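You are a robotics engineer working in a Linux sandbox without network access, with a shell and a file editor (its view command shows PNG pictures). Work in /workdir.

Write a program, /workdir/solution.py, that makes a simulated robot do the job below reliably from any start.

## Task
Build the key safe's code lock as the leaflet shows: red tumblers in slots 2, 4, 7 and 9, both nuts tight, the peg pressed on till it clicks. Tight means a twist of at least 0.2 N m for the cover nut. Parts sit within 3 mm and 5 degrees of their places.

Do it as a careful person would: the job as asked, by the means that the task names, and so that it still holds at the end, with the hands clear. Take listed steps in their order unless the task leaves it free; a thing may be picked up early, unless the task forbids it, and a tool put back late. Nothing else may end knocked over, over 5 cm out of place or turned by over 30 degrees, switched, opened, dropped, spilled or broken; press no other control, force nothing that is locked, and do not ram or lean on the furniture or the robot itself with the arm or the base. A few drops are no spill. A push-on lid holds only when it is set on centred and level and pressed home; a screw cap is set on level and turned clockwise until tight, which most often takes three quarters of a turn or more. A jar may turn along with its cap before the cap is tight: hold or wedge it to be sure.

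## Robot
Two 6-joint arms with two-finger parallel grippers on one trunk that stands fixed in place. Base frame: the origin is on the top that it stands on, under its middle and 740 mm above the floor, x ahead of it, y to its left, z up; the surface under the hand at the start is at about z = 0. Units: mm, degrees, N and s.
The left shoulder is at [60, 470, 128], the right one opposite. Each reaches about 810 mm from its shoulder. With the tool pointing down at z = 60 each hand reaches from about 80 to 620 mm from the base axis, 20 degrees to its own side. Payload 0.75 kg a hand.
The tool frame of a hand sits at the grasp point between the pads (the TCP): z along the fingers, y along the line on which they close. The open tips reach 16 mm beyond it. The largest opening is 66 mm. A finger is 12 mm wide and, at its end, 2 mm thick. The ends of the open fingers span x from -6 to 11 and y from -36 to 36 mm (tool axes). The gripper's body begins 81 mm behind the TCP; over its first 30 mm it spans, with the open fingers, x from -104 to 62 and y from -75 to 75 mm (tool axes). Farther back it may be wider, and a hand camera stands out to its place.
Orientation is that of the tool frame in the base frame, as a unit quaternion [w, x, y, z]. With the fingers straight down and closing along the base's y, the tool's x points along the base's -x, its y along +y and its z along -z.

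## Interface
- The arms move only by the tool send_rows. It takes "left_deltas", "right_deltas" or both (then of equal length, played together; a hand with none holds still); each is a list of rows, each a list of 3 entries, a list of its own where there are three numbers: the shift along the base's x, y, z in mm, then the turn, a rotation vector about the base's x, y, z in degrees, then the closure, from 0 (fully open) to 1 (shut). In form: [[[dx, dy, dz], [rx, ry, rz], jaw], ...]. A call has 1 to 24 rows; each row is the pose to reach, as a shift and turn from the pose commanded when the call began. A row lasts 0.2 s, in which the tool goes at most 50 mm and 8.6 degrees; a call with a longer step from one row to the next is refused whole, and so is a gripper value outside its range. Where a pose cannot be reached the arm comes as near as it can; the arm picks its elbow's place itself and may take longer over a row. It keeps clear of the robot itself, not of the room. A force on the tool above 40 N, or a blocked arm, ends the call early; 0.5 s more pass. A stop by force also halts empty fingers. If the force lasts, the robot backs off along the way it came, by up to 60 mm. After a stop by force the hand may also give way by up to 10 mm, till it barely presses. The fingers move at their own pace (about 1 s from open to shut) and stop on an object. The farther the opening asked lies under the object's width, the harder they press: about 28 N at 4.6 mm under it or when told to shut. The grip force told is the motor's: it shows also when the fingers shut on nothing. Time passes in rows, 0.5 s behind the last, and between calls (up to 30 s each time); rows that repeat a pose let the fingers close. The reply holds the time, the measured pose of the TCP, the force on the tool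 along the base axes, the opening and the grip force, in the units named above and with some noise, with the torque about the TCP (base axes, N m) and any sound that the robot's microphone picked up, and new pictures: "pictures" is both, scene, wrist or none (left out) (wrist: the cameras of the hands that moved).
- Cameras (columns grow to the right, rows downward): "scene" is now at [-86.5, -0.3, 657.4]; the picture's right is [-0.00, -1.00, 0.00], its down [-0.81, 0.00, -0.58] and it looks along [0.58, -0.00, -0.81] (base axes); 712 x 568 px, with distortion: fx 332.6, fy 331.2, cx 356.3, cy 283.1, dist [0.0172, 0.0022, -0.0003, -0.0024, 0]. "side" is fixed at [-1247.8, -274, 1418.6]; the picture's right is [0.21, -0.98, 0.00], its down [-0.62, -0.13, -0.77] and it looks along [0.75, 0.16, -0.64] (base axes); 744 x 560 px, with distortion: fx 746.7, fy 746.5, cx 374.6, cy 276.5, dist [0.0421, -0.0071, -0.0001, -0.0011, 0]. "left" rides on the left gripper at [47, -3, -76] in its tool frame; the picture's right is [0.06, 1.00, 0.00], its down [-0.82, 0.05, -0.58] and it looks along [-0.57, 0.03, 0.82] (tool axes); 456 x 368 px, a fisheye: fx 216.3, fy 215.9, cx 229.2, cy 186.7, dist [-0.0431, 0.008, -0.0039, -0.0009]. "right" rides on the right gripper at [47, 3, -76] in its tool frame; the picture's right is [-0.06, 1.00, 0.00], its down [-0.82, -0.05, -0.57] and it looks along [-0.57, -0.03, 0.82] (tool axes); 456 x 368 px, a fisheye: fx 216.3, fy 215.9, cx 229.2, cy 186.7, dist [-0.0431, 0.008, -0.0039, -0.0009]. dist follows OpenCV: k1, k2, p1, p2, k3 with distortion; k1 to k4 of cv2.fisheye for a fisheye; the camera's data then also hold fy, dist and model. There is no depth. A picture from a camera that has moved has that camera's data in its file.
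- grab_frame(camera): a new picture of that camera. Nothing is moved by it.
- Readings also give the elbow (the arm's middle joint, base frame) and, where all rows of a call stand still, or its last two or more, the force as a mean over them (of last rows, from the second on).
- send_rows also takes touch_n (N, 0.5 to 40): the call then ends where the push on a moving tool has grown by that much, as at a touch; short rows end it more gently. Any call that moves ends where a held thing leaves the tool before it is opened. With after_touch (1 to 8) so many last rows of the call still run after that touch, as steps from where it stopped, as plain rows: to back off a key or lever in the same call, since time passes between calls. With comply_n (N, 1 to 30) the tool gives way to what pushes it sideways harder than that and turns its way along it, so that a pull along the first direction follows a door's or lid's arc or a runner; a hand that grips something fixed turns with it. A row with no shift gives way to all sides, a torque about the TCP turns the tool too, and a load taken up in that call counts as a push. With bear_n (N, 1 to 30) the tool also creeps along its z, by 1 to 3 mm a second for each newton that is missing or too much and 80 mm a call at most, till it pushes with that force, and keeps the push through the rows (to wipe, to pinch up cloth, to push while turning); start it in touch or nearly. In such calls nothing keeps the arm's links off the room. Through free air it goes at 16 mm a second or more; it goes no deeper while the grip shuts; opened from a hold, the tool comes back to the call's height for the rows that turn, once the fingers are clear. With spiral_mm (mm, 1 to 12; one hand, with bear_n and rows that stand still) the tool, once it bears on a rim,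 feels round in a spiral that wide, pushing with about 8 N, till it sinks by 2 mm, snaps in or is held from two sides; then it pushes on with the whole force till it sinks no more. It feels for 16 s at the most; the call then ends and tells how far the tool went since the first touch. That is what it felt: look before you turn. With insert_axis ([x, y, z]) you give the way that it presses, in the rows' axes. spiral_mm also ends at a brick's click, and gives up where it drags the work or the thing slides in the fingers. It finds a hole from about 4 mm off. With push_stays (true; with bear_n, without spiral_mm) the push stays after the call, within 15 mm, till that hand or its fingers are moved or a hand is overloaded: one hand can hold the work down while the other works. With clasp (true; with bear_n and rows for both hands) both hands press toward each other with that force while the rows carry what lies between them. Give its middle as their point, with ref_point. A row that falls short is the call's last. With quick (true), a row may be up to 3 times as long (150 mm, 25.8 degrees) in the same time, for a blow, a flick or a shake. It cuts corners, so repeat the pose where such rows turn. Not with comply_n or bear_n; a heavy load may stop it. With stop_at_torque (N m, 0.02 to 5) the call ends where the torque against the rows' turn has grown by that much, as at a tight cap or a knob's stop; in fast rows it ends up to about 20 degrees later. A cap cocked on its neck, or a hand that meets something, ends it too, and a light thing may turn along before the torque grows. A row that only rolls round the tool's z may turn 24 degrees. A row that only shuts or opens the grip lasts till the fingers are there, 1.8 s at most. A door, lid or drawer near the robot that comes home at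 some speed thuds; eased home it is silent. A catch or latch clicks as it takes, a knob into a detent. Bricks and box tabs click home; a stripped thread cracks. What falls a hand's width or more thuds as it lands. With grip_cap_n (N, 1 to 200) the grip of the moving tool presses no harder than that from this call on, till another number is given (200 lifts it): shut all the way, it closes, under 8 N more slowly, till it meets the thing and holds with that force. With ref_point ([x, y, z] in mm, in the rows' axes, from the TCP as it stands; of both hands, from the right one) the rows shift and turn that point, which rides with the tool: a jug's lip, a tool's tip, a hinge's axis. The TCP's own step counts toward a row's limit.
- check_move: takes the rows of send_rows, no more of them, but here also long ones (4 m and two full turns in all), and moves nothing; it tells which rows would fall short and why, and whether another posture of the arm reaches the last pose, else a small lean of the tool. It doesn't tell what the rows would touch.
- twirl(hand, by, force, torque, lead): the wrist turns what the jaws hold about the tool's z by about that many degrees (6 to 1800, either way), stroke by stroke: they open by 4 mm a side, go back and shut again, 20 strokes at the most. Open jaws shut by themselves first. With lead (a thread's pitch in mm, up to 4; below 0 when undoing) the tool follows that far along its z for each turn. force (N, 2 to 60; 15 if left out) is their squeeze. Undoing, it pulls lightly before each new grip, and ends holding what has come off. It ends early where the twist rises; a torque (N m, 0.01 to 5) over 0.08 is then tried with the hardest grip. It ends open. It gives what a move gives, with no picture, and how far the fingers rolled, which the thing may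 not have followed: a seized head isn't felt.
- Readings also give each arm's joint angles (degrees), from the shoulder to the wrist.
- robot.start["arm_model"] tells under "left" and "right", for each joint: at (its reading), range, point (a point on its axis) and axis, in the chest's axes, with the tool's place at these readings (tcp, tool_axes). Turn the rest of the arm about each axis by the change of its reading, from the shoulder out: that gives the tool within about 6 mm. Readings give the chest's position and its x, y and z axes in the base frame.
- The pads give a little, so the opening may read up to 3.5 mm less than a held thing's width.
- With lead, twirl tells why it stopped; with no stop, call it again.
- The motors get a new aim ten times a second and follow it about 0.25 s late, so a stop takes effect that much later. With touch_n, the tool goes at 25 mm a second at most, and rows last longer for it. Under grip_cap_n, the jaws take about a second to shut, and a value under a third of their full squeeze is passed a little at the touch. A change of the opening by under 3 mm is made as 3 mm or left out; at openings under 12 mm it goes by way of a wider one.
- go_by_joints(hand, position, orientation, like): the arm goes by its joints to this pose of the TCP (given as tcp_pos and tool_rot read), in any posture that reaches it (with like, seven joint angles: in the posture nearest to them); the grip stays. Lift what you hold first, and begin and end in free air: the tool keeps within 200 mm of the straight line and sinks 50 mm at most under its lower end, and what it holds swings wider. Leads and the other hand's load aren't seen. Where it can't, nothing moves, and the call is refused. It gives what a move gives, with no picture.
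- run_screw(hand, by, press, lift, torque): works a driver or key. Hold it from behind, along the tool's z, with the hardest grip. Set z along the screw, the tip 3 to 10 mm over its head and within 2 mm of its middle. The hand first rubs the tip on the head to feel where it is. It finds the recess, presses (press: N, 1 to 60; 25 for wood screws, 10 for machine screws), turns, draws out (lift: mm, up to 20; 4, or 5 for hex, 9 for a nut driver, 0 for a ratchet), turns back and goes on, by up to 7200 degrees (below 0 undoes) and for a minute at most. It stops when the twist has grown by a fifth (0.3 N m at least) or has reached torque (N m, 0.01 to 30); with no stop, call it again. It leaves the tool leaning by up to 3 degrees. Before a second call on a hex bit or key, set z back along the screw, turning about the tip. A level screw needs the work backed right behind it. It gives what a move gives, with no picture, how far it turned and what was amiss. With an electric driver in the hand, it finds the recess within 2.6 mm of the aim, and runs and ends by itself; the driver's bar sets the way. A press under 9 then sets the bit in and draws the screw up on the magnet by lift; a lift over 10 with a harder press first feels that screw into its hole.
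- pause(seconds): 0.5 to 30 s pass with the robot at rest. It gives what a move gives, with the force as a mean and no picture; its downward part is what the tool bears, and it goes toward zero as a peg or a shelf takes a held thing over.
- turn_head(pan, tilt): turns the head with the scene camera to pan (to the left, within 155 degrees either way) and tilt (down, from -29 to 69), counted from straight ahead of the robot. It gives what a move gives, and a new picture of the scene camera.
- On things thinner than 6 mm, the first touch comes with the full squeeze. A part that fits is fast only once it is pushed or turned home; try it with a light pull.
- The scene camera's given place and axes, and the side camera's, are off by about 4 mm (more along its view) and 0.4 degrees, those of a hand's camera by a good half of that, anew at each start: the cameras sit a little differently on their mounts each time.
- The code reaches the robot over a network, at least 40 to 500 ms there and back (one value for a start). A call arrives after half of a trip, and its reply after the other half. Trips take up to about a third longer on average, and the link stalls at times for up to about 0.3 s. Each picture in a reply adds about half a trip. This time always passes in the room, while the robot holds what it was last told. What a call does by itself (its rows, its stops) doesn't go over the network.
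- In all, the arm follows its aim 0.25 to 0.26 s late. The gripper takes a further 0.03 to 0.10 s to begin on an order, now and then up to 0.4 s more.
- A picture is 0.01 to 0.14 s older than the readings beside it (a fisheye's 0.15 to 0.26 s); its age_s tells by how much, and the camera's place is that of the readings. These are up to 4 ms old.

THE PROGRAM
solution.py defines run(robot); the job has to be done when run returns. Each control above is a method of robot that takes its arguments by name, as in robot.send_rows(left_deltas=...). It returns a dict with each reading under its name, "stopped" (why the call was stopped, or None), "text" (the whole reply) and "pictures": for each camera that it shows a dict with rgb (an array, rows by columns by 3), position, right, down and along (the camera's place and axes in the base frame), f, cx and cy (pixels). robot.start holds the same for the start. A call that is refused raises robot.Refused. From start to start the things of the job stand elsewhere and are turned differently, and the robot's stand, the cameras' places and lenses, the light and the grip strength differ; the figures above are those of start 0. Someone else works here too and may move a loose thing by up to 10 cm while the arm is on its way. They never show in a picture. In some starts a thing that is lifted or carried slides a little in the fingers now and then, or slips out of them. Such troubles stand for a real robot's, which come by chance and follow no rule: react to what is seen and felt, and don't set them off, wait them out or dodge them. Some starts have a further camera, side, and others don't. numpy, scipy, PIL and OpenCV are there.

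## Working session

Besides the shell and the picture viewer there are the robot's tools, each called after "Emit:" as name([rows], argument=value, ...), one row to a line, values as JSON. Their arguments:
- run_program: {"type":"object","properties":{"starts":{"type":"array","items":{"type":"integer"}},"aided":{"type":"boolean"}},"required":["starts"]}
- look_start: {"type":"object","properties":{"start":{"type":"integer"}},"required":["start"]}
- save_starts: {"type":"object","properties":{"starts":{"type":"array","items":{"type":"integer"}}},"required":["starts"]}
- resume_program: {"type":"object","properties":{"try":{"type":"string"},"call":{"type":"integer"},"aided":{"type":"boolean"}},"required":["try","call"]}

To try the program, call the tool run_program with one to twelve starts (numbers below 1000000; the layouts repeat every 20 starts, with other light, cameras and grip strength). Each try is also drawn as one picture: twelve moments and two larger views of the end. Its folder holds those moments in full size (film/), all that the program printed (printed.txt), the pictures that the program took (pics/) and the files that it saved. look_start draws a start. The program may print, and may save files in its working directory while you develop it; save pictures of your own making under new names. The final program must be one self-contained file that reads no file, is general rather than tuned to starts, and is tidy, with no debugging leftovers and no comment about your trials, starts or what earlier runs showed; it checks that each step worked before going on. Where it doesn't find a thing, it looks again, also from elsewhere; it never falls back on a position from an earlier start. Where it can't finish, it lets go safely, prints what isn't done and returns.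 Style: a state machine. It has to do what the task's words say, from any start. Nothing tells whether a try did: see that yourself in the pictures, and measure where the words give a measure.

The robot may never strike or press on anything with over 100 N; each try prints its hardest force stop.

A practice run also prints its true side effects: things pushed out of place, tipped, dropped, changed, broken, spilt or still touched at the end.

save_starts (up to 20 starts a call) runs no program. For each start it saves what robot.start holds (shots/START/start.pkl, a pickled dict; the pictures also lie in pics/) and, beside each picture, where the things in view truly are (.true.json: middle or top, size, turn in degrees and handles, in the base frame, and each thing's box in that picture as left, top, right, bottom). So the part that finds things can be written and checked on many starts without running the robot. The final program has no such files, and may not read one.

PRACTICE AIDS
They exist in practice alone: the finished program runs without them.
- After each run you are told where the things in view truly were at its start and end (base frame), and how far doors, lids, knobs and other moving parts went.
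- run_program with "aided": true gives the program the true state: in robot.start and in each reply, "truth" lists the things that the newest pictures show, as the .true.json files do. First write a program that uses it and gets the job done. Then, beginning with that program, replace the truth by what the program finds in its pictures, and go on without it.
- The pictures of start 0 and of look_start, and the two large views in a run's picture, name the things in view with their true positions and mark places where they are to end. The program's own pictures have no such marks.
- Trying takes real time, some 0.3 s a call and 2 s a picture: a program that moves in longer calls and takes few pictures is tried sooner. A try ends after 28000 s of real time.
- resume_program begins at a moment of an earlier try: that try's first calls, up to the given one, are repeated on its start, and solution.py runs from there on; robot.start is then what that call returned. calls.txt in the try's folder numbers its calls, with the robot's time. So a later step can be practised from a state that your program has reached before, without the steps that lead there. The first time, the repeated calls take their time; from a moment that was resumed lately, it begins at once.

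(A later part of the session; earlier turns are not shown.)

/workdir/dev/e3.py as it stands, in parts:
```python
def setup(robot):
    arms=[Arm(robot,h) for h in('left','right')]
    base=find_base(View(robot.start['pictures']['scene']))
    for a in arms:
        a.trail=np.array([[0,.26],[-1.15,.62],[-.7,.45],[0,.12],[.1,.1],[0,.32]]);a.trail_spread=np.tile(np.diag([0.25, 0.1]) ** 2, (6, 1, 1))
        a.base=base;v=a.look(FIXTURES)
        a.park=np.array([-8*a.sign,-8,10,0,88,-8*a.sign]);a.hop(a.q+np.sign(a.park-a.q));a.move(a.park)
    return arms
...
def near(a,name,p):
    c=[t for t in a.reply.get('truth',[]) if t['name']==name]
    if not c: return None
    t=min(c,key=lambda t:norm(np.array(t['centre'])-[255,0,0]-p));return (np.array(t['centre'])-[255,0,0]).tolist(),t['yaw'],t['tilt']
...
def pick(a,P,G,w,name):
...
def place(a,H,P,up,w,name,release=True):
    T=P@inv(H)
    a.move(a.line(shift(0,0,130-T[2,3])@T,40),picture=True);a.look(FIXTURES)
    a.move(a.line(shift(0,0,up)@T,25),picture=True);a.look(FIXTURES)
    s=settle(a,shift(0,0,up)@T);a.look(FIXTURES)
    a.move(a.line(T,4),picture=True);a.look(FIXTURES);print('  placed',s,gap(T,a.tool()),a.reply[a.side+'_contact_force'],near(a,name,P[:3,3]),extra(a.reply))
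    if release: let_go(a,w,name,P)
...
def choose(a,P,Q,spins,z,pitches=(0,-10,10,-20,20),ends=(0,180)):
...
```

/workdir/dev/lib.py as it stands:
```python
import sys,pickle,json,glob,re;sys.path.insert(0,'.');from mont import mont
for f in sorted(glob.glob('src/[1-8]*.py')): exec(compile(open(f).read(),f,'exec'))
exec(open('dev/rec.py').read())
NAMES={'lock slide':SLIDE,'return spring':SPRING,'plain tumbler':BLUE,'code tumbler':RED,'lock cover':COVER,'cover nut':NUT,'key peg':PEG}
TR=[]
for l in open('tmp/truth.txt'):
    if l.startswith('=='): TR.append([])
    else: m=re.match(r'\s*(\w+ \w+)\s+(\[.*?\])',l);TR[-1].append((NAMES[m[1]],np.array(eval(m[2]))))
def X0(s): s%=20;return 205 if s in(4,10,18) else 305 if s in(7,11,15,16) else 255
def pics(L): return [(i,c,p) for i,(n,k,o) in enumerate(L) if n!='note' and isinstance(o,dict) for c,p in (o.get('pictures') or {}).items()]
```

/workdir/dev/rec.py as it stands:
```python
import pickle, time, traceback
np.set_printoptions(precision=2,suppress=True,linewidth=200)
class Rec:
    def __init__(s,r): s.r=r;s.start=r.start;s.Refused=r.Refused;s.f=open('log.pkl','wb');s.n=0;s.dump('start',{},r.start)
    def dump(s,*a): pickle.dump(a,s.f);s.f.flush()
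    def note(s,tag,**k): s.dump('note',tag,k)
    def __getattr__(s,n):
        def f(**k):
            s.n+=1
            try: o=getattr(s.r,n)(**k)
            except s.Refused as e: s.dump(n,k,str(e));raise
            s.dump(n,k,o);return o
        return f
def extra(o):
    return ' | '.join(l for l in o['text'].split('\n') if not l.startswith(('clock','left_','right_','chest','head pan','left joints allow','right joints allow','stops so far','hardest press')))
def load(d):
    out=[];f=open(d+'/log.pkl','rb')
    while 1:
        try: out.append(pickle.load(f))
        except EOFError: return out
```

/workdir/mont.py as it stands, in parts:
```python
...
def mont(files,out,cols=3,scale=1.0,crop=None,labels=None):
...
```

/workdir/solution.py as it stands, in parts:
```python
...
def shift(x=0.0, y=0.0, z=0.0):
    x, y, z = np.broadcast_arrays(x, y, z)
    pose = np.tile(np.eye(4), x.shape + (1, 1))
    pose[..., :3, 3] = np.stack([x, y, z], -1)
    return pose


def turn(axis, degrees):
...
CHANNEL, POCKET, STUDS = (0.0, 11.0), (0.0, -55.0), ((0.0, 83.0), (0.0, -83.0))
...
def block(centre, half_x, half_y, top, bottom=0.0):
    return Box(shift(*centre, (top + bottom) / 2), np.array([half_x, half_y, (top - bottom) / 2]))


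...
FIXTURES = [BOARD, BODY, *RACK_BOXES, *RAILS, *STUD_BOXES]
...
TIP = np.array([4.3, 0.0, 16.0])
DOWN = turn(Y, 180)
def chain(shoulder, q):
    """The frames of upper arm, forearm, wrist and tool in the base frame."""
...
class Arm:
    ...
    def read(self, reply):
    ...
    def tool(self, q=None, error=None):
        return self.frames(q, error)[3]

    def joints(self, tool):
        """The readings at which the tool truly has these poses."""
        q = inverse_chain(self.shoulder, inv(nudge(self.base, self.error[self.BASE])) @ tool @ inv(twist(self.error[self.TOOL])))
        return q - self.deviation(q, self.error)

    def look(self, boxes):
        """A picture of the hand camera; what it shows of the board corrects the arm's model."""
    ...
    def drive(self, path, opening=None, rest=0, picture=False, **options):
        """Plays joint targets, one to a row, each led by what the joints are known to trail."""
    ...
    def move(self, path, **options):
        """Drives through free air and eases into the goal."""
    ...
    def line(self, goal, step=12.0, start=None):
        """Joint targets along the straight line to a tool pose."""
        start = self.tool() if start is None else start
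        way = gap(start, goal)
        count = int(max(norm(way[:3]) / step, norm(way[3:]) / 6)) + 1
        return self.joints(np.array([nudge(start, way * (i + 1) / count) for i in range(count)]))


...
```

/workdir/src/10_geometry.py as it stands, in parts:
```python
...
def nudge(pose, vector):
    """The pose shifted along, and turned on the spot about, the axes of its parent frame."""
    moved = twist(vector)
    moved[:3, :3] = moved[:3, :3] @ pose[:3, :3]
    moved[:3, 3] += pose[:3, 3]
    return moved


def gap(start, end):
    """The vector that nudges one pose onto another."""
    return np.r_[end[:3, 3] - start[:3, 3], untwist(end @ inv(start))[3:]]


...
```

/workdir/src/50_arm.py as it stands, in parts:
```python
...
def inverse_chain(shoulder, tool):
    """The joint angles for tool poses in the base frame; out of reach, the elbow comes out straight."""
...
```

View /workdir/tmp/a.png

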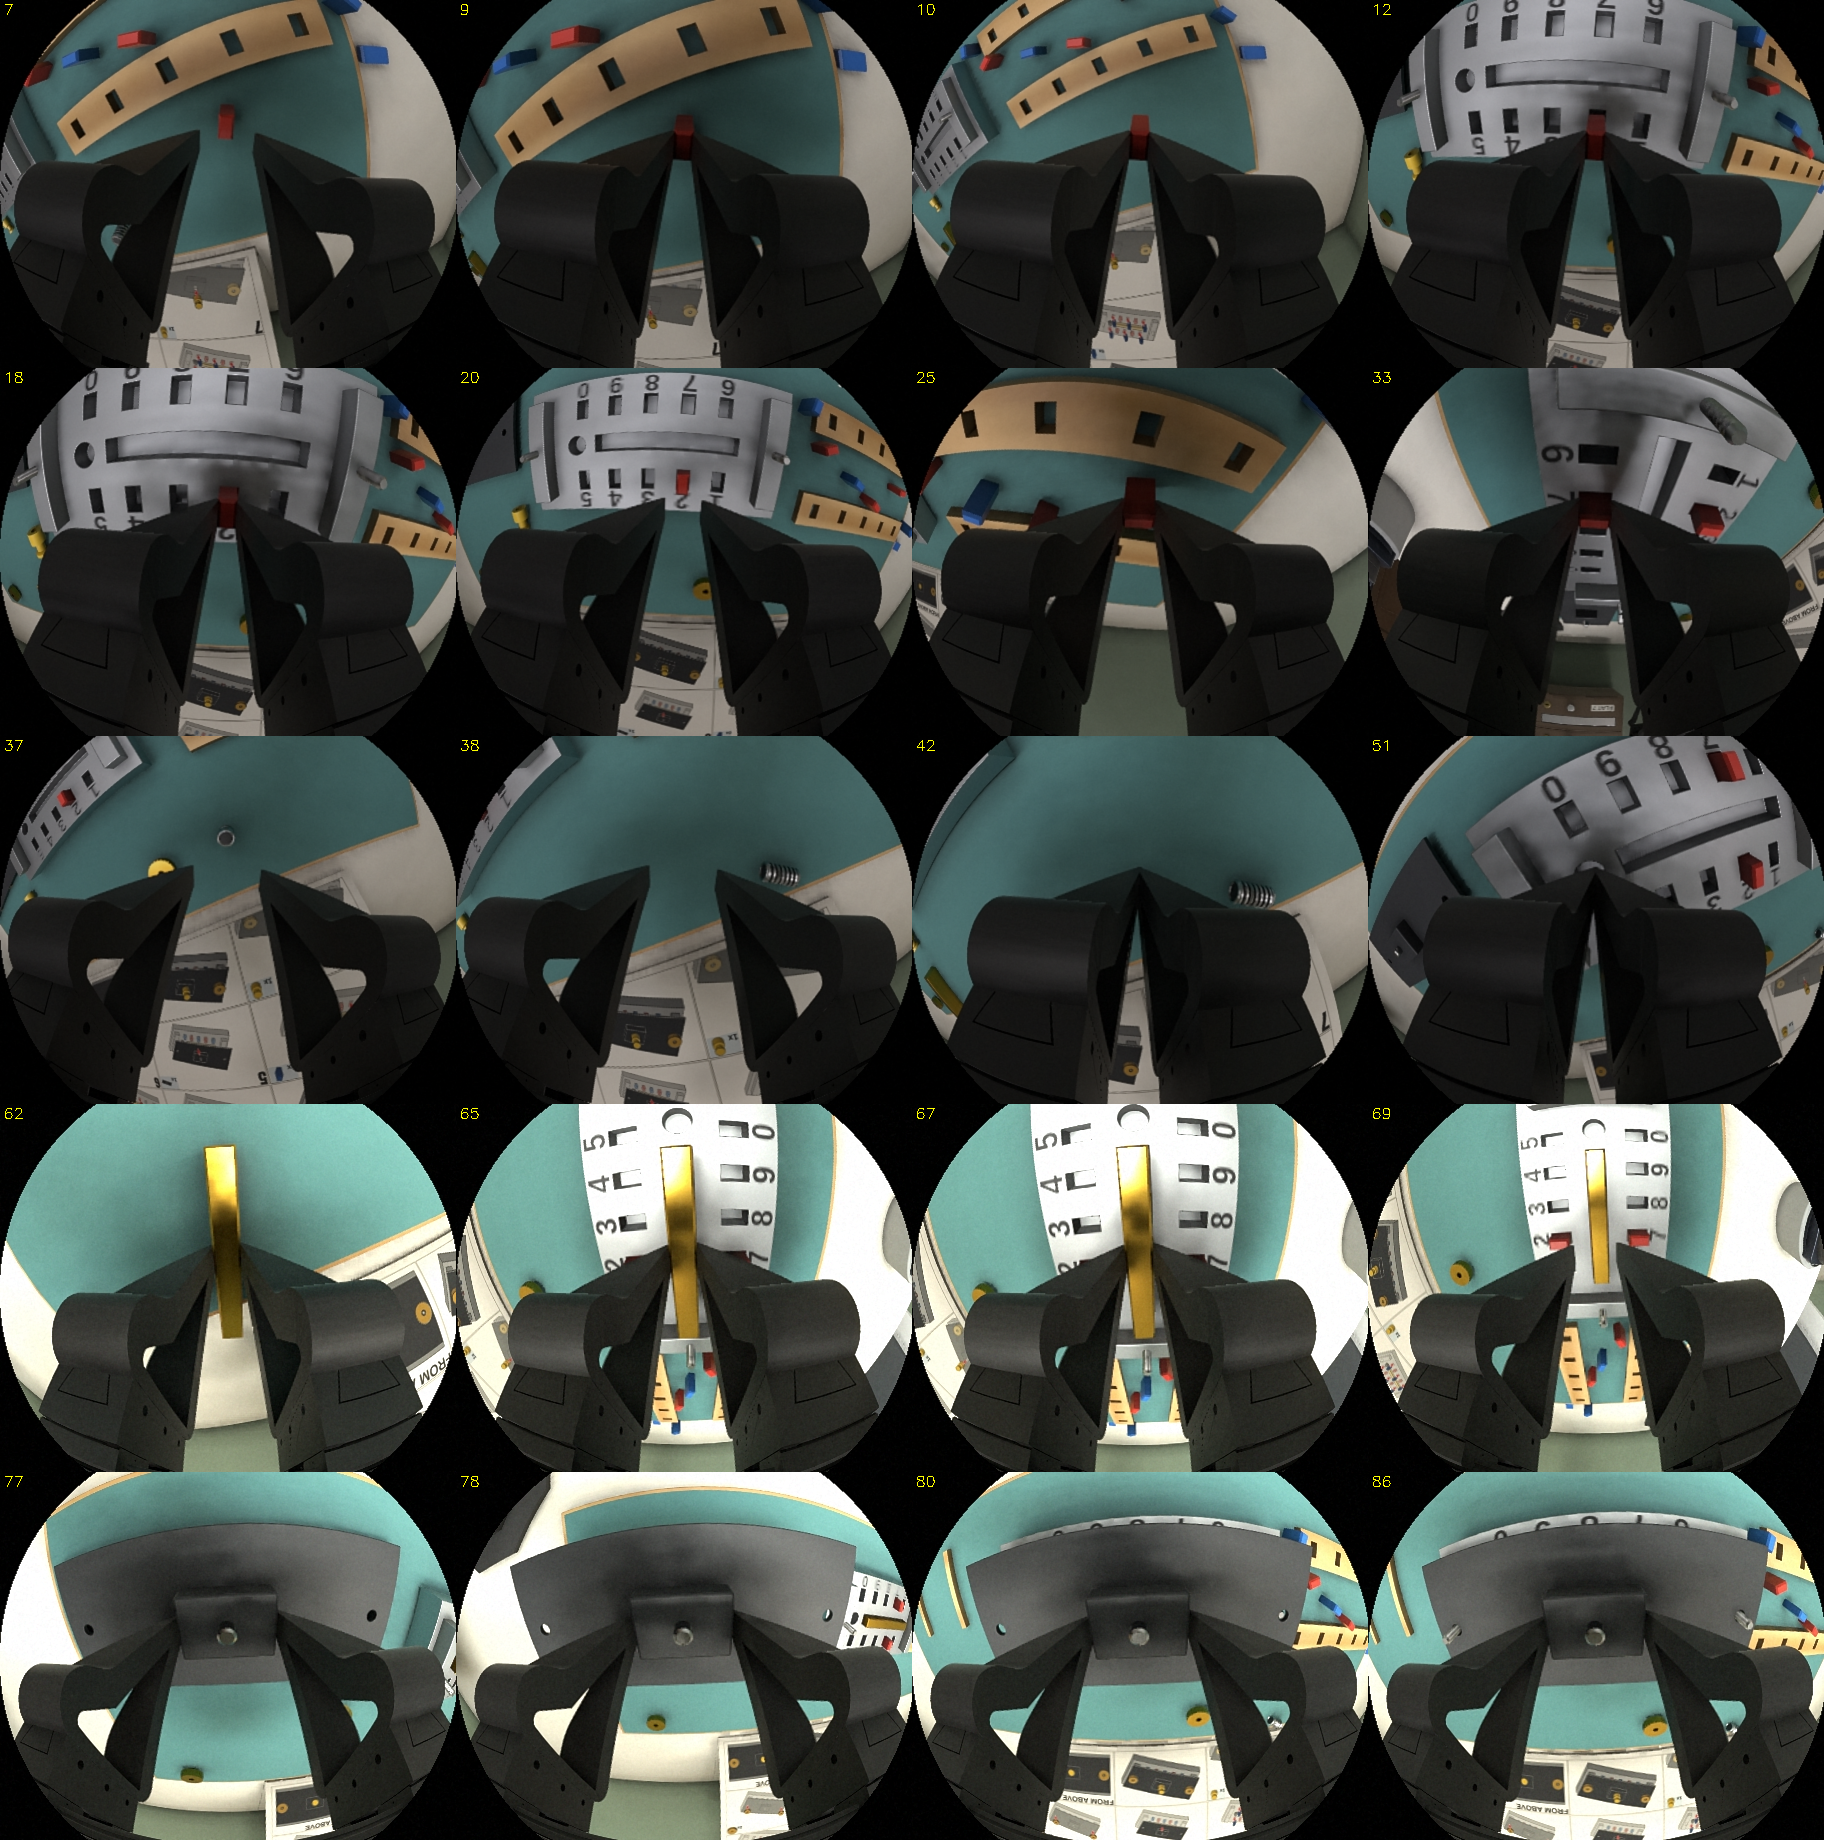

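```bash
cd /workdir && grep -o "return spring middle[^;]*" runs/013*/*.txt | head; python - <<'E'
s=open('dev/rec.py').read()
s=s.replace("s.n=0;s.dump('start',{},r.start)","""s.n=0;s.begin()
    def begin(s):
        if len(s.start.get('pictures') or {})<3:
            pics={}
            for c in('scene','left','right'): o=s.r.grab_frame(camera=c);pics.update(o['pictures']);s.n+=1
            s.start={**s.r.pause(seconds=0.5),'pictures':pics};s.n+=1
        s.dump('start',{},s.start)""")
open('dev/rec.py','w').write(s)
E
cat > dev/e4.py <<'E'
def st(a,tag,name,p):
    if not a.reply.get('pictures'): a.reply={**a.reply,**{k:v for k,v in a.robot.grab_frame(camera=a.side).items() if k in('pictures','truth')}}
    a.look(FIXTURES+CV);print(' ',tag,a.robot.n,a.reply['clock'],a.tool()[:3,3],a.q[5].round(),a.opening,a.reply[a.side+'_contact_force'],a.reply[a.side+'_moment'],near(a,name,p),extra(a.reply))
CV=[block((0,0),45,98,57,54),block((0,0),15,22,73,54)]
def go(robot):
    o=robot.send_rows(right_deltas=[[[0,0,40],[0,0,0],0],[[0,0,80],[0,0,0],0],[[0,0,80],[0,0,0],0]],pictures='both');robot.start={**o,'pictures':{**robot.start['pictures'],**o['pictures']}}
    L,R=setup(robot)
    for a,P,stud in((R,shift(163,-287,18.5),STUDS[1]),):
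        G,Q=choose(a,P,shift(*stud,70+6.5-6),range(0,360,30),-3.5,ends=range(0,360,30));G=G@shift(TIP[0]);H=pick(a,P,G,26,'cover nut');place(a,H,Q,12,26,'cover nut',False)
        a.drive(a.q,rest=4,bear_n=5,picture=True);st(a,'bear','cover nut',Q[:3,3])
        for k in range(4):
            a.read(robot.twirl(hand=a.side,by=360,force=20,torque=0.3,lead=1));st(a,'twirl','cover nut',Q[:3,3])
E
cat src/{10,20,30,40,50}*.py dev/rec.py dev/e3.py dev/e4.py > solution.py
```

```text
(no output)
```

Emit:
resume_program(try="014_start0", call=87, aided=true)

```text
start 0: the program ran to its end; ended at 441 s after 31 calls; force stops 0; side effects: none; picture: runs/015_start0/film.png
truly, at the start (base frame, mm): lock slide middle [416.0, -181.0, 24.0], turned -24.0 degrees; return spring middle [397.0, 124.0, 25.0], turned 28.0 degrees; plain tumbler middle [329.0, 371.0, 4.0], turned 177.0 degrees; code tumbler middle [342.0, 250.0, 26.0], turned 65.0 degrees; plain tumbler middle [163.0, 331.0, 26.0], turned -99.0 degrees; code tumbler middle [245.0, 275.0, 26.0], turned -170.0 degrees; plain tumbler middle [259.0, 185.0, 26.0], turned -20.0 degrees; plain tumbler middle [206.0, 121.0, 26.0], turned -105.0 degrees; code tumbler middle [274.0, 224.0, 26.0], turned 156.0 degrees; plain tumbler middle [111.0, 283.0, 7.0], turned 96.0 degrees; code tumbler middle [238.0, 141.0, 26.0], turned -153.0 degrees; plain tumbler middle [289.0, 342.0, 26.0], turned 131.0 degrees; lock cover middle [225.0, -235.0, 33.0], turned -90.0 degrees; cover nut middle [401.0, 56.0, 19.0], turned -105.0 degrees; cover nut middle [418.0, -287.0, 19.0], turned 5.0 degrees; key peg middle [324.0, -144.0, 21.0], turned -3.0 degrees
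truly, at the end (base frame, mm): lock slide middle [255.0, 11.0, 36.0], turned 90.0 degrees; return spring middle [436.0, 177.0, 19.0], turned 148.0 degrees; plain tumbler middle [329.0, 371.0, 4.0], turned 177.0 degrees; code tumbler middle [283.0, 25.0, 38.0], turned 89.0 degrees; plain tumbler middle [163.0, 331.0, 26.0], turned -99.0 degrees; code tumbler middle [228.0, 25.0, 38.0], turned 90.0 degrees; plain tumbler middle [259.0, 185.0, 26.0], turned -20.0 degrees; plain tumbler middle [206.0, 121.0, 26.0], turned -105.0 degrees; code tumbler middle [274.0, 224.0, 26.0], turned 156.0 degrees; plain tumbler middle [111.0, 283.0, 7.0], turned 96.0 degrees; code tumbler middle [238.0, 141.0, 26.0], turned -153.0 degrees; plain tumbler middle [289.0, 342.0, 26.0], turned 131.0 degrees; lock cover middle [256.0, 1.0, 67.0], turned -90.0 degrees; cover nut middle [401.0, 56.0, 19.0], turned -105.0 degrees; cover nut middle [255.0, -83.0, 68.0], turned 97.0 degrees; key peg middle [324.0, -146.0, 21.0], turned -73.0 degrees
pitch 0 (np.float64(5.8670464502392825), 30, 30)
cover nut grip (0, array([ 0.09, -0.12, -0.21])) 24.8 27.3 ([163.0, -287.0, 19.0], 5.0, 0)
  lifted 24.8 [ 164.06 -287.6   116.7 ] ([164.0, -287.0, 117.0], 5.0, 0)
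  placed (3, array([ 0.05, -0.41, -1.58])) [-0.28 -0.51 -0.35 -0.15  0.28 -0.01] [0.3, 0.4, 4.5] ([0.0, -83.0, 70.0], 36.0, 0) 
  bear 23 203.0 [ -0.24 -83.4   81.84] 1.0 24.8 [0.2, 2.9, 9.0] [-0.33, 0.06, -0.09] ([0.0, -83.0, 70.0], 36.0, 0) 
  twirl 25 244.4 [ -0.2  -83.29  83.63] 145.0 38.6 [-0.4, -0.2, 0.1] [0.07, -0.05, 0.06] ([0.0, -83.0, 69.0], 46.0, 0) fingers rolled: 360.0 | strokes: 6
  twirl 27 308.2 [ -0.63 -84.86  74.25] 175.0 65.7 [-1.4, -0.9, 0.9] [0.14, -0.02, 0.01] ([0.0, -83.0, 69.0], 46.0, 0) fingers rolled: 3.0 | strokes: 3
  twirl 29 344.1 [ -0.31 -87.24  75.39] 155.0 25.2 [1.7, 2.0, 0.2] [0.06, -0.18, 0.15] ([0.0, -83.0, 69.0], 19.0, 0) fingers rolled: 23.0 | strokes: 3 | stopped: the arm has no room for the strokes
  twirl 31 440.0 [  4.4  -84.14  73.07] 66.0 65.7 [2.9, 2.9, 1.8] [-0.09, 0.04, 0.13] ([0.0, -83.0, 68.0], 97.0, 0) fingers rolled: 245.0 | strokes: 5
```

```bash
cd /workdir && tail -12 runs/015_start0/calls.txt | cut -c1-200; ls runs/015_start0 runs/015_start0/film; python - <<'E'
exec(open('dev/lib.py').read())
L=load('runs/015_start0');P=pics(L)
for n,k,o in L:
    if n=='twirl': print(o['text'][-500:]);break
sel=P[-8:]
mont([p['rgb'][60:260,110:350,::-1] for i,c,p in sel],'tmp/a.png',4,1.5,labels=[str(i) for i,c,p in sel])
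E
```

```text
107 198.2 s go_by_joints
108 198.7 s grab_frame
109 200.6 s send_rows
110 203.0 s send_rows
111 244.4 s twirl
112 244.8 s grab_frame
113 308.2 s twirl
114 308.6 s grab_frame
115 344.1 s twirl
116 344.5 s grab_frame
117 440.0 s twirl
118 440.4 s grab_frame
runs/015_start0:
calls.txt
film
film.png
log.pkl
pics
printed.txt
solution.py

runs/015_start0/film:
00_0s.png
01_19s.png
02_37s.png
03_58s.png
04_75s.png
05_93s.png
06_117s.png
07_140s.png
08_165s.png
09_190s.png
10_308s.png
11_441s.png
]
right_tcp_pos: [256.6, -84.0, 84.6]
right_tool_rot: [0.002, 0.655, 0.755, -0.009]
right_contact_force: [-0.4, -0.2, 0.1]
right_mean force: [-0.06, 0.46, -0.15]
right_moment: [0.07, -0.05, 0.06]
right_opening: 38.6
right_gripper_force: 0.0
right_joint angles: [63.0, 19.5, 0.0, 91.4, 0.1, 70.1, 144.8]
right_elbow: [131.1, -331.0, 390.9]
chest position: [-0.0, -0.0, 128.1]
chest axes: [[1.0, 0.0, 0.0], [0.0, 1.0, 0.0], [0.0, 0.0, 1.0]]
head pan, tilt: [-0.2, 54.4]
fingers rolled: 360.0
strokes: 6
```

View /workdir/tmp/a.png

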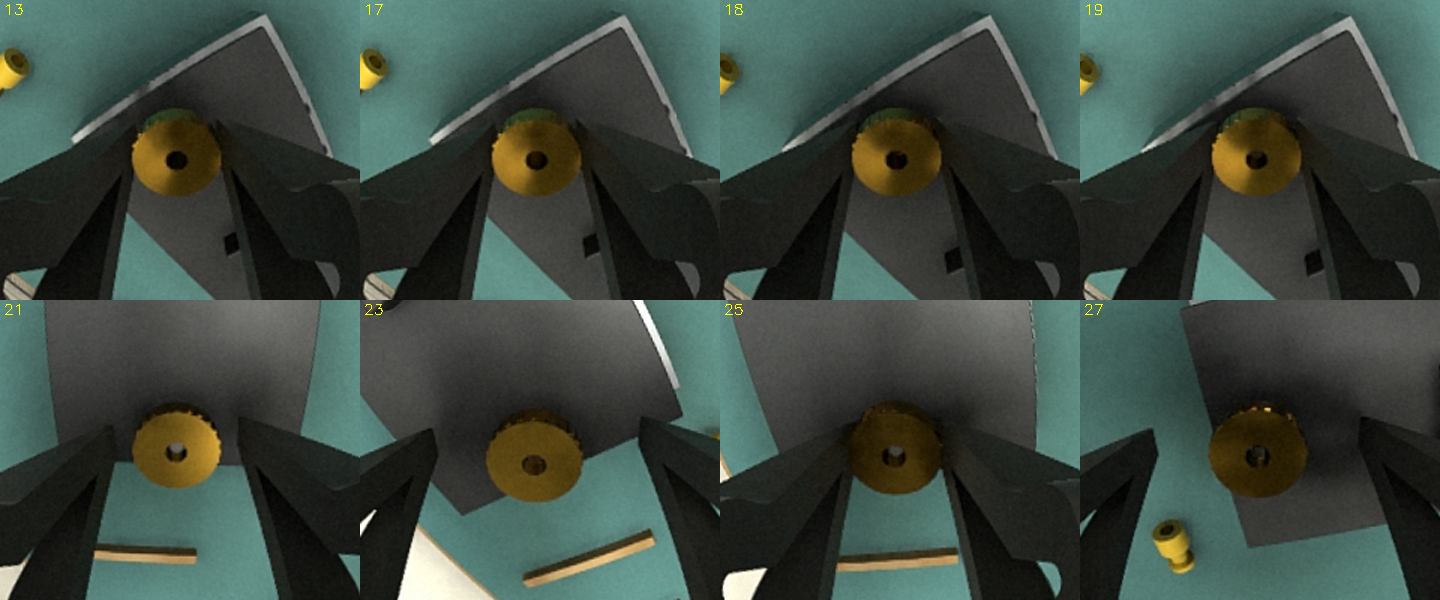

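```bash
cd /workdir && cat > dev/e5.py <<'E'
def roll(a,to,step=22,**k):
    n=int(abs(to-a.command[5])/step)+1
    axis=chain(a.shoulder,a.command)[3][:3,2]
    d=to-a.command[5]
    rows=[[[0,0,0],(axis*d*(i+1)/n).tolist(),a.jaw] for i in range(n)]
    a.read(a.robot.send_rows(**{a.side+'_deltas':rows},**k))
    a.command=a.q if a.reply['stopped'] else a.command+[0,0,0,0,0,d]
def jaw(a,w):
    a.jaw=1-w/66;a.read(a.robot.send_rows(**{a.side+'_deltas':[[[0,0,0],[0,0,0],a.jaw]]}))
def go(robot):
    o=robot.send_rows(right_deltas=[[[0,0,40],[0,0,0],0],[[0,0,80],[0,0,0],0],[[0,0,80],[0,0,0],0]],pictures='both');robot.start={**o,'pictures':{**robot.start['pictures'],**o['pictures']}}
    L,R=setup(robot)
    for a,P,stud in((R,shift(163,-287,18.5),STUDS[1]),):
        G,Q=choose(a,P,shift(*stud,70+6.5-8),range(0,360,30),-3.5,ends=range(0,360,30));G=G@shift(TIP[0]);H=pick(a,P,G,26,'cover nut');place(a,H,Q,14,26,'cover nut',False)
        for k in range(10):
            roll(a,150,stop_at_torque=0.35,pictures='wrist');print(a.reply['stopped']);st(a,'roll','cover nut',Q[:3,3])
            jaw(a,36);roll(a,-150);jaw(a,0)
E
cat src/{10,20,30,40,50}*.py dev/rec.py dev/e3.py dev/e4.py dev/e5.py > solution.py
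```

```text
(no output)
```

Emit:
resume_program(try="014_start0", call=87, aided=true)

```text
start 0: the program ran to its end; ended at 310 s after 65 calls; force stops 0; side effects: none; picture: runs/016_start0/film.png
truly, at the start (base frame, mm): lock slide middle [416.0, -181.0, 24.0], turned -24.0 degrees; return spring middle [397.0, 124.0, 25.0], turned 28.0 degrees; plain tumbler middle [329.0, 371.0, 4.0], turned 177.0 degrees; code tumbler middle [342.0, 250.0, 26.0], turned 65.0 degrees; plain tumbler middle [163.0, 331.0, 26.0], turned -99.0 degrees; code tumbler middle [245.0, 275.0, 26.0], turned -170.0 degrees; plain tumbler middle [259.0, 185.0, 26.0], turned -20.0 degrees; plain tumbler middle [206.0, 121.0, 26.0], turned -105.0 degrees; code tumbler middle [274.0, 224.0, 26.0], turned 156.0 degrees; plain tumbler middle [111.0, 283.0, 7.0], turned 96.0 degrees; code tumbler middle [238.0, 141.0, 26.0], turned -153.0 degrees; plain tumbler middle [289.0, 342.0, 26.0], turned 131.0 degrees; lock cover middle [225.0, -235.0, 33.0], turned -90.0 degrees; cover nut middle [401.0, 56.0, 19.0], turned -105.0 degrees; cover nut middle [418.0, -287.0, 19.0], turned 5.0 degrees; key peg middle [324.0, -144.0, 21.0], turned -3.0 degrees
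truly, at the end (base frame, mm): return spring middle [436.0, 177.0, 19.0], turned 148.0 degrees; plain tumbler middle [329.0, 371.0, 4.0], turned 177.0 degrees; plain tumbler middle [163.0, 331.0, 26.0], turned -99.0 degrees; plain tumbler middle [259.0, 185.0, 26.0], turned -20.0 degrees; plain tumbler middle [206.0, 123.0, 26.0], turned -98.0 degrees; code tumbler middle [274.0, 224.0, 26.0], turned 156.0 degrees; plain tumbler middle [111.0, 283.0, 7.0], turned 96.0 degrees; code tumbler middle [238.0, 141.0, 26.0], turned -153.0 degrees; plain tumbler middle [289.0, 342.0, 26.0], turned 131.0 degrees; lock cover middle [262.0, 26.0, 67.0], turned -84.0 degrees; cover nut middle [401.0, 56.0, 19.0], turned -105.0 degrees; cover nut middle [272.0, -57.0, 64.0], turned 18.0 degrees; key peg middle [324.0, -146.0, 21.0], turned -73.0 degrees; lock case middle [262.0, 25.0, 42.0], turned -84.0 degrees; teal work board middle [300.0, 0.0, 11.0], turned -90.0 degrees; key safe lock leaflet middle [580.0, 15.0, 133.0], turned -90.0 degrees
truly, parts that move: letter box door of flat 7 turns from 0 (shut) to 88 (open) degrees: 0 at the start, 0 to 0 on the way, 0 at the end; letter flap of flat 7 turns from 0 (shut) to 80 (open) degrees: -0 at the start, -0 to -0 on the way, -0 at the end; letter box door of flat 5 turns from 0 (shut) to 88 (open) degrees: 0 at the start, 0 to 0 on the way, 0 at the end
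pitch 0 (np.float64(5.889695480322022), 30, 30)
cover nut grip (1, array([ 0.63, -0.4 ,  0.21])) 24.8 27.7 ([163.0, -286.0, 19.0], 5.0, 0)
  lifted 24.8 [ 161.64 -287.9   116.05] ([162.0, -287.0, 116.0], 5.0, 0)
  placed (3, array([ 0.21, -0.24, -0.65])) [-0.86 -0.64  1.3  -0.22  0.07 -0.28] [1.1, 0.6, 7.3] ([0.0, -83.0, 70.0], 36.0, 0) 
None
  roll 26 206.9 [  0.43 -83.93  82.67] 149.0 24.8 [-2.6, -6.6, 5.0] [0.08, -0.1, 0.14] ([0.0, -83.0, 70.0], -111.0, 0) 
None
  roll 30 217.2 [  0.44 -81.56  79.76] 149.0 24.4 [0.6, 0.5, -0.4] [-0.1, 0.11, 0.09] ([0.0, -83.0, 69.0], -49.0, 0) 
None
  roll 34 227.7 [  0.44 -82.76  78.56] 149.0 24.4 [-1.4, -3.7, 0.1] [-0.11, 0.16, 0.11] ([0.0, -83.0, 68.0], 13.0, 0) 
None
  roll 38 238.5 [  0.34 -82.96  77.85] 149.0 24.1 [-0.4, -3.0, 0.4] [-0.05, 0.11, 0.09] ([0.0, -83.0, 67.0], 74.0, 0) 
None
  roll 42 249.1 [  0.24 -83.66  77.04] 149.0 24.1 [0.2, 1.0, 2.1] [0.05, 0.12, 0.11] ([0.0, -83.0, 66.0], 136.0, 0) 
None
  roll 46 259.8 [  0.34 -82.76  76.26] 149.0 24.1 [-0.1, -2.2, 0.9] [-0.05, 0.27, 0.09] ([0.0, -83.0, 65.0], -163.0, 0) 
None
  roll 50 270.2 [ -0.34 -84.19  75.67] 149.0 24.4 [1.2, -0.8, 0.2] [0.1, -0.03, 0.16] ([0.0, -83.0, 65.0], -103.0, 0) 
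stopped in row 14 (right hand): the torque grew by the amount asked; the commanded pose is now the measured one
  roll 54 281.2 [ -5.23 -77.02  75.54] 144.0 20.8 [0.1, -0.3, -0.4] [-0.14, 0.01, -0.17] ([-4.0, -87.0, 64.0], 10.0, 0) stopped in row 14 (right hand): the torque grew by the amount asked; the commanded pose is now the measured one
None
  roll 58 291.7 [ -9.97 -74.53  71.73] 149.0 0.0 [2.6, 9.3, 0.2] [-0.08, 0.13, 0.09] ([9.0, -61.0, 64.0], 15.0, 0) 
None
  roll 62 302.6 [ -7.56 -75.33  71.64] 149.0 0.0 [2.7, 7.8, 0.1] [-0.03, -0.05, 0.15] ([10.0, -60.0, 64.0], 16.0, 0)
```

```bash
cd /workdir && cat > dev/e6.py <<'E'
def go(robot):
    o=robot.send_rows(right_deltas=[[[0,0,40],[0,0,0],0],[[0,0,80],[0,0,0],0],[[0,0,120],[0,0,0],0],[[0,0,120],[0,0,0],0]],pictures='both');robot.start={**o,'pictures':{**robot.start['pictures'],**o['pictures']}}
    import os;print(os.getcwd(),os.path.exists('/workdir/runs/016_start0/log.pkl'))
    L,R=setup(robot)
    a=R;p=np.array([0,-83,64.5]);T=shift(0,-83,64.5-3+16)@DOWN
    q=a.joints(shift(0,0,60)@T);q[5]=-150;a.move(q,opening=40,picture=True);a.look(FIXTURES+CV)
    for h in(20,0):
        q=a.joints(shift(0,0,h)@T);q[5]=-150;a.move(q,picture=True);st(a,'down','cover nut',p)
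    T=shift(25,80,57)@turn(Z,-90)@DOWN@turn(Y,-25)@shift(*-TIP)
    L.move(L.joints(shift(0,0,60)@T),opening=0,picture=True);L.look(FIXTURES+CV);L.move(L.line(shift(0,0,3)@T));
    L.move(L.line(shift(0,0,-8)@T,3),picture=True);st(L,'hold','cover nut',p)
    jaw(a,0);c=-150;out=[]
    for k in range(70):
        c+=40 if c<0 else 5 if c<60 else 2
        roll(a,c);m=a.reply['right_moment'][2];out.append((c,round(a.q[5],1),m))
        if extra(a.reply): print(extra(a.reply))
        if m>0.75 or c>160: break
    print(' '.join('%d:%.1f:%.2f'%o for o in out));st(a,'end','cover nut',p);jaw(a,36);st(a,'open','cover nut',p)
E
cat src/{10,20,30,40,50}*.py dev/rec.py dev/e[3-6].py > solution.py
```

```text
(no output)
```

Emit:
resume_program(try="016_start0", call=138, aided=true)

```text
start 0: the program ran to its end; ended at 384 s after 85 calls; force stops 0; side effects: ks cover is still touched; picture: runs/017_start0/film.png
truly, at the start (base frame, mm): lock slide middle [416.0, -181.0, 24.0], turned -24.0 degrees; return spring middle [397.0, 124.0, 25.0], turned 28.0 degrees; plain tumbler middle [329.0, 371.0, 4.0], turned 177.0 degrees; code tumbler middle [342.0, 250.0, 26.0], turned 65.0 degrees; plain tumbler middle [163.0, 331.0, 26.0], turned -99.0 degrees; code tumbler middle [245.0, 275.0, 26.0], turned -170.0 degrees; plain tumbler middle [259.0, 185.0, 26.0], turned -20.0 degrees; plain tumbler middle [206.0, 121.0, 26.0], turned -105.0 degrees; code tumbler middle [274.0, 224.0, 26.0], turned 156.0 degrees; plain tumbler middle [111.0, 283.0, 7.0], turned 96.0 degrees; code tumbler middle [238.0, 141.0, 26.0], turned -153.0 degrees; plain tumbler middle [289.0, 342.0, 26.0], turned 131.0 degrees; lock cover middle [225.0, -235.0, 33.0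], turned -90.0 degrees; cover nut middle [401.0, 56.0, 19.0], turned -105.0 degrees; cover nut middle [418.0, -287.0, 19.0], turned 5.0 degrees; key peg middle [324.0, -144.0, 21.0], turned -3.0 degrees
truly, at the end (base frame, mm): return spring middle [436.0, 176.0, 19.0], turned 148.0 degrees; plain tumbler middle [329.0, 371.0, 4.0], turned 177.0 degrees; plain tumbler middle [163.0, 330.0, 26.0], turned -99.0 degrees; plain tumbler middle [259.0, 184.0, 26.0], turned -20.0 degrees; plain tumbler middle [206.0, 120.0, 26.0], turned -105.0 degrees; code tumbler middle [274.0, 223.0, 26.0], turned 156.0 degrees; plain tumbler middle [111.0, 283.0, 7.0], turned 96.0 degrees; code tumbler middle [238.0, 140.0, 26.0], turned -153.0 degrees; plain tumbler middle [289.0, 341.0, 26.0], turned 131.0 degrees; lock cover middle [254.0, -3.0, 67.0], turned -91.0 degrees; cover nut middle [401.0, 55.0, 19.0], turned -105.0 degrees; cover nut middle [253.0, -85.0, 64.0], turned 18.0 degrees; key peg middle [324.0, -147.0, 21.0], turned -73.0 degrees; lock case middle [255.0, -2.0, 42.0], turned -91.0 degrees; teal work board middle [300.0, -1.0, 11.0], turned -90.0 degrees; key safe lock leaflet middle [580.0, 15.0, 133.0], turned -90.0 degrees
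truly, parts that move: letter box door of flat 7 turns from 0 (shut) to 88 (open) degrees: 0 at the start, 0 to 0 on the way, 0 at the end; letter flap of flat 7 turns from 0 (shut) to 80 (open) degrees: -0 at the start, -0 to -0 on the way, -0 at the end; letter box door of flat 5 turns from 0 (shut) to 88 (open) degrees: 0 at the start, 0 to 0 on the way, 0 at the end
/workdir/runs/017_start0 True
  down 12 294.4 [ -0.34 -83.59  97.96] -150.0 39.9 [0.2, -0.9, 2.4] [-0.07, 0.09, -0.06] ([0.0, -83.0, 65.0], -103.0, 0) 
  down 13 296.1 [ -0.03 -83.08  77.53] -150.0 39.9 [-0.2, 1.1, 3.6] [-0.04, 0.09, -0.09] ([0.0, -83.0, 65.0], -103.0, 0) 
  hold 16 304.8 [26.42 81.34 75.51] 53.0 0.0 [-1.6, 5.0, 19.0] [0.32, 0.27, -0.02] ([0.0, -83.0, 65.0], -103.0, 0) 
-110:-110.8:0.09 -70:-70.8:0.13 -30:-30.3:0.11 10:9.6:0.14 15:14.4:0.10 20:19.7:0.12 25:24.4:0.11 30:29.2:0.14 35:34.2:0.16 40:39.7:0.15 45:44.3:0.14 50:49.4:0.12 55:54.3:0.15 60:59.5:0.12 62:61.3:0.15 64:63.3:0.18 66:65.1:0.17 68:67.3:0.22 70:69.1:0.30 72:70.9:0.29 74:72.8:0.31 76:74.8:0.36 78:76.9:0.39 80:79.1:0.39 82:80.9:0.39 84:83.0:0.48 86:84.9:0.42 88:86.8:0.44 90:89.1:0.40 92:91.1:0.41 94:93.7:0.15 96:95.3:0.17 98:97.4:0.22 100:99.5:0.22 102:101.2:0.26 104:103.2:0.28 106:105.2:0.33 108:107.5:0.34 110:109.0:0.42 112:111.2:0.23 114:113.3:0.30 116:115.7:0.10 118:117.5:0.08 120:119.6:0.16 122:121.6:0.14 124:123.7:0.24 126:125.7:0.15 128:127.3:0.22 130:128.9:0.48 132:130.5:0.58 134:132.5:0.59 136:134.6:0.65 138:136.5:0.69 140:139.6:0.28 142:141.5:0.27 144:142.9:0.35 146:145.0:0.37 148:147.2:0.38 150:149.2:0.43 152:150.8:0.39 154:152.9:0.41 156:155.2:0.21 158:157.4:0.20 160:159.7:0.21 162:161.4:0.21
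  end 83 381.4 [  0.29 -72.68  75.96] 161.0 13.0 [3.6, 8.7, -0.3] [0.29, 0.02, 0.21] ([-2.0, -85.0, 64.0], 18.0, 0) 
  open 85 383.6 [ -1.75 -81.01  74.9 ] 162.0 36.1 [2.3, 3.5, 1.7] [0.12, 0.03, 0.06] ([-2.0, -85.0, 64.0], 18.0, 0)
```

```bash
cd /workdir && ls runs; cat > dev/stiff.py <<'E'
exec(open('dev/lib.py').read())
def pose(p,q): T=shift(*p);T[:3,:3]=Rotation.from_quat(np.roll(q,-1)).as_matrix();return T
def jac(sh,q): T=chain(sh,q)[3];return np.array([gap(T,chain(sh,q+s)[3]) for s in np.eye(6)*.01]).T*100
def series(d,h):
    sh=np.array([60,470*(1 if h=='left' else -1),128.]);cmd=None;out=[];pq=None;pc=None
    for n,k,o in load(d):
        if n=='note' or not isinstance(o,dict) or h+'_tcp_pos' not in o: continue
        q=inverse_chain(sh,pose(o[h+'_tcp_pos'],o[h+'_tool_rot']));mv=False
        if n=='go_by_joints' and k['hand']==h: cmd=pose(k['position'],k['orientation']);mv=True
        elif n=='send_rows' and h+'_deltas' in k and cmd is not None: r=k[h+'_deltas'][-1];cmd=nudge(cmd,np.r_[r[0],r[1]]);mv=True
        if mv:
            J=jac(sh,q);tau=J.T@np.r_[np.array(o[h+'_contact_force'])/1000*180/np.pi,o[h+'_moment']]
            c=inverse_chain(sh,cmd);out.append((q,c,tau,q-pq,[n=='go_by_joints']*6,[o['clock']]*6))
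        pq=q
    return sh,np.array(out,float).transpose(1,0,2)
if __name__=='__main__':
  for d in sys.argv[1:]:
    for h in('left','right'):
        sh,(q,c,tau,dq,hop,t)=series(d,h);e=c-q;up,fo,wr,to=chain(sh,q);print(d,h,len(q))
        m=np.cross(to[:,:3,2],[0,0,-1])
        for j in range(6):
            ax=[up[:,:3,2]*0+[0,0,1],up[:,:3,1],up[:,:3,1],fo[:,:3,0],wr[:,:3,1],to[:,:3,2]][j]
            g=np.c_[np.sum(m*ax,1),fo[:,2,2]*(j in(1,2)),np.sin(np.radians(q[:,1]+11.2))*(j==1)]
            A=np.c_[e[:,j],g];x=np.linalg.lstsq(A,-tau[:,j],rcond=None)[0];r=(A@x+tau[:,j])/x[0]
            big=np.abs(dq[:,j])>.3;s=np.sign(dq[:,j])
            B=np.c_[s,g][big];y=np.linalg.lstsq(B,e[big,j],rcond=None)[0];r2=B@y-e[big,j]
            print(' ',j,'K',x[0].round(2),'g',-x[1:]/x[0],'res',r.std().round(3),'| band,g',y,'res',(1.48*np.median(np.abs(r2))).round(3),r2.std().round(3))
E
python dev/stiff.py runs/014_start0 runs/013*
```

```text
002_start0
003_start0
003_start1
003_start2
003_start3
004_start0
005_start0
005_start1
005_start2
005_start4
006_start0
007_start0
008_start2
009_start2
010_start2
011_start0
011_start1
011_start2
011_start3
012_start0
012_start2
012_start3
013_start0
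013_start20
014_start0
015_start0
016_start0
017_start0
runs/014_start0 left 50
  0 K 0.98 g [-0. -0. -0.] res 0.281 | band,g [0.16 0.   0.   0.  ] res 0.101 0.162
  1 K 0.85 g [ 0.36 -0.81  0.4 ] res 1.374 | band,g [ 0.6  -0.09 -0.7  -0.68] res 0.121 0.226
  2 K 3.28 g [-0.16 -0.56 -0.  ] res 0.437 | band,g [ 0.36 -0.04 -0.62  0.  ] res 0.292 0.341
  3 K 0.05 g [-4.02 -0.   -0.  ] res 3.944 | band,g [ 0.07 -0.55  0.    0.  ] res 0.231 0.159
  4 K -0.11 g [-1.87  0.    0.  ] res 13.346 | band,g [ 0.03 -0.2   0.    0.  ] res 0.307 0.261
  5 K 0.2 g [-0. -0. -0.] res 0.316 | band,g [0.29 0.   0.   0.  ] res 0.21 0.204
runs/014_start0 right 32
  0 K 0.87 g [-0. -0. -0.] res 0.251 | band,g [0.23 0.   0.   0.  ] res 0.047 0.047
  1 K 2.1 g [-28.3   -0.89  -0.94] res 0.619 | band,g [ 0.64  5.81 -0.46 -1.2 ] res 0.172 0.211
  2 K 2.75 g [-24.26  -1.04  -0.  ] res 0.482 | band,g [ 0.47 -1.96 -0.6   0.  ] res 0.171 0.235
  3 K -0.09 g [-22.17   0.     0.  ] res 1.367 | band,g [-0.03 -2.73  0.    0.  ] res 0.177 0.16
  4 K 0.37 g [-5.58 -0.   -0.  ] res 3.407 | band,g [0.08 4.94 0.   0.  ] res 0.201 0.243
  5 K 0.18 g [-0. -0. -0.] res 0.257 | band,g [0.22 0.   0.   0.  ] res 0.306 0.232
runs/013_start0 left 66
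  0 K 1.11 g [-0. -0. -0.] res 0.356 | band,g [0.25 0.   0.   0.  ] res 0.099 0.074
  1 K 0.21 g [-3.59 -0.9   3.09] res 4.547 | band,g [ 0.56 -0.02 -0.62 -0.85] res 0.138 0.129
  2 K 3.83 g [-0.37 -0.63 -0.  ] res 0.349 | band,g [ 0.43  0.03 -0.61  0.  ] res 0.192 0.217
  3 K -0.13 g [0.4 0.  0. ] res 1.701 | band,g [ 0.05 -0.59  0.    0.  ] res 0.17 0.124
  4 K -0.93 g [2.01 0.   0.  ] res 1.677 | band,g [ 0.05 -0.6   0.    0.  ] res 0.174 0.192
  5 K 0.24 g [-0. -0. -0.] res 0.226 | band,g [0.31 0.   0.   0.  ] res 0.19 0.165
runs/013_start0 right 63
  0 K 0.56 g [-0. -0. -0.] res 0.714 | band,g [0.23 0.   0.   0.  ] res 0.097 0.089
  1 K 0.33 g [-2.13 -1.16  2.02] res 3.357 | band,g [ 0.49 -0.59 -0.45 -1.18] res 0.161 0.133
  2 K 4.26 g [-0.43 -0.63 -0.  ] res 0.268 | band,g [ 0.43 -0.28 -0.6   0.  ] res 0.193 0.206
  3 K -0.08 g [1.06 0.   0.  ] res 2.295 | band,g [ 0.02 -0.95  0.    0.  ] res 0.144 0.153
  4 K -2.96 g [0.4 0.  0. ] res 0.503 | band,g [ 0.04 -0.41  0.    0.  ] res 0.249 0.192
  5 K 0.18 g [-0. -0. -0.] res 0.286 | band,g [0.23 0.   0.   0.  ] res 0.308 0.242
runs/013_start20 left 66
  0 K 0.73 g [-0. -0. -0.] res 0.569 | band,g [0.25 0.   0.   0.  ] res 0.063 0.082
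  1 K 0.36 g [-1.85 -0.96  1.83] res 2.727 | band,g [ 0.48 -0.16 -0.67 -0.65] res 0.185 0.158
  2 K 3.75 g [-0.48 -0.62 -0.  ] res 0.377 | band,g [ 0.37 -0.1  -0.6   0.  ] res 0.212 0.247
  3 K -0.17 g [-1.32  0.    0.  ] res 1.069 | band,g [ 0.07 -0.51  0.    0.  ] res 0.194 0.126
  4 K -1.13 g [1.53 0.   0.  ] res 1.408 | band,g [ 0.01 -0.45  0.    0.  ] res 0.189 0.218
  5 K 0.21 g [-0. -0. -0.] res 0.26 | band,g [0.35 0.   0.   0.  ] res 0.147 0.164
runs/013_start20 right 63
  0 K 0.53 g [-0. -0. -0.] res 0.638 | band,g [0.25 0.   0.   0.  ] res 0.104 0.111
  1 K 0.38 g [-1.16 -1.44  2.44] res 2.735 | band,g [ 0.43 -0.46 -0.7  -0.51] res 0.12 0.174
  2 K 3.72 g [-0.92 -0.65 -0.  ] res 0.352 | band,g [ 0.45 -0.56 -0.7   0.  ] res 0.2 0.206
  3 K -0.11 g [1.32 0.   0.  ] res 1.768 | band,g [ 0.1  -0.66  0.    0.  ] res 0.15 0.123
  4 K -2.42 g [0.92 0.   0.  ] res 0.591 | band,g [ 0.03 -0.16  0.    0.  ] res 0.169 0.166
  5 K 0.2 g [-0. -0. -0.] res 0.216 | band,g [0.27 0.   0.   0.  ] res 0.201 0.178
```

```bash
cd /workdir && cat > dev/plot.py <<'E'
def scat(series,xr,yr,title='',w=330,h=260,line=False):
    im=np.full((h,w,3),255,np.uint8)
    f=lambda x,y:(int((x-xr[0])/(xr[1]-xr[0])*w),int(h-(y-yr[0])/(yr[1]-yr[0])*h))
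    for t in np.linspace(*xr,5): cv2.line(im,f(t,yr[0]),f(t,yr[1]),(215,)*3);cv2.putText(im,'%g'%t,(f(t,0)[0]+2,h-4),0,.35,(0,0,0))
    for t in np.linspace(*yr,5): cv2.line(im,f(xr[0],t),f(xr[1],t),(215,)*3);cv2.putText(im,'%g'%t,(2,f(0,t)[1]+11),0,.35,(0,0,0))
    for (xs,ys),c in zip(series,[(200,0,0),(0,0,220),(0,150,0),(0,140,200),(150,0,150),(0,0,0)]*5):
        ps=[f(x,y) for x,y in zip(xs,ys)]
        for p in ps: cv2.circle(im,p,1,c,-1)
        if line: cv2.polylines(im,[np.array(ps)],False,c)
    cv2.putText(im,title,(w//2,14),0,.5,(0,0,0));cv2.rectangle(im,(0,0),(w-1,h-1),(0,0,0));return im
E
python - <<'E'
__name__='x';exec(open('dev/stiff.py').read());exec(open('dev/plot.py').read())
D=[series(d,h)[1] for d in('runs/013_start0','runs/013_start20') for h in('left','right')]
ims=[]
for j in range(6):
    ims.append(scat([(dq[-44:-2,j],(c-q)[-44:-2,j]-[0,-1,-.6,0,0,0][j]) for q,c,tau,dq,hop,t in D],(-1.6,1.6),(-1,1),'e/dq %d'%j))
for j in range(6):
    ims.append(scat([(tau[-44:-2,j],(c-q)[-44:-2,j]-[0,-1,-.6,0,0,0][j]) for q,c,tau,dq,hop,t in D],(-4,4) if j<3 else (-1,1),(-1,1),'e/tau %d'%j))
mont(ims,'tmp/a.png',3)
E
```

```text
(no output)
```

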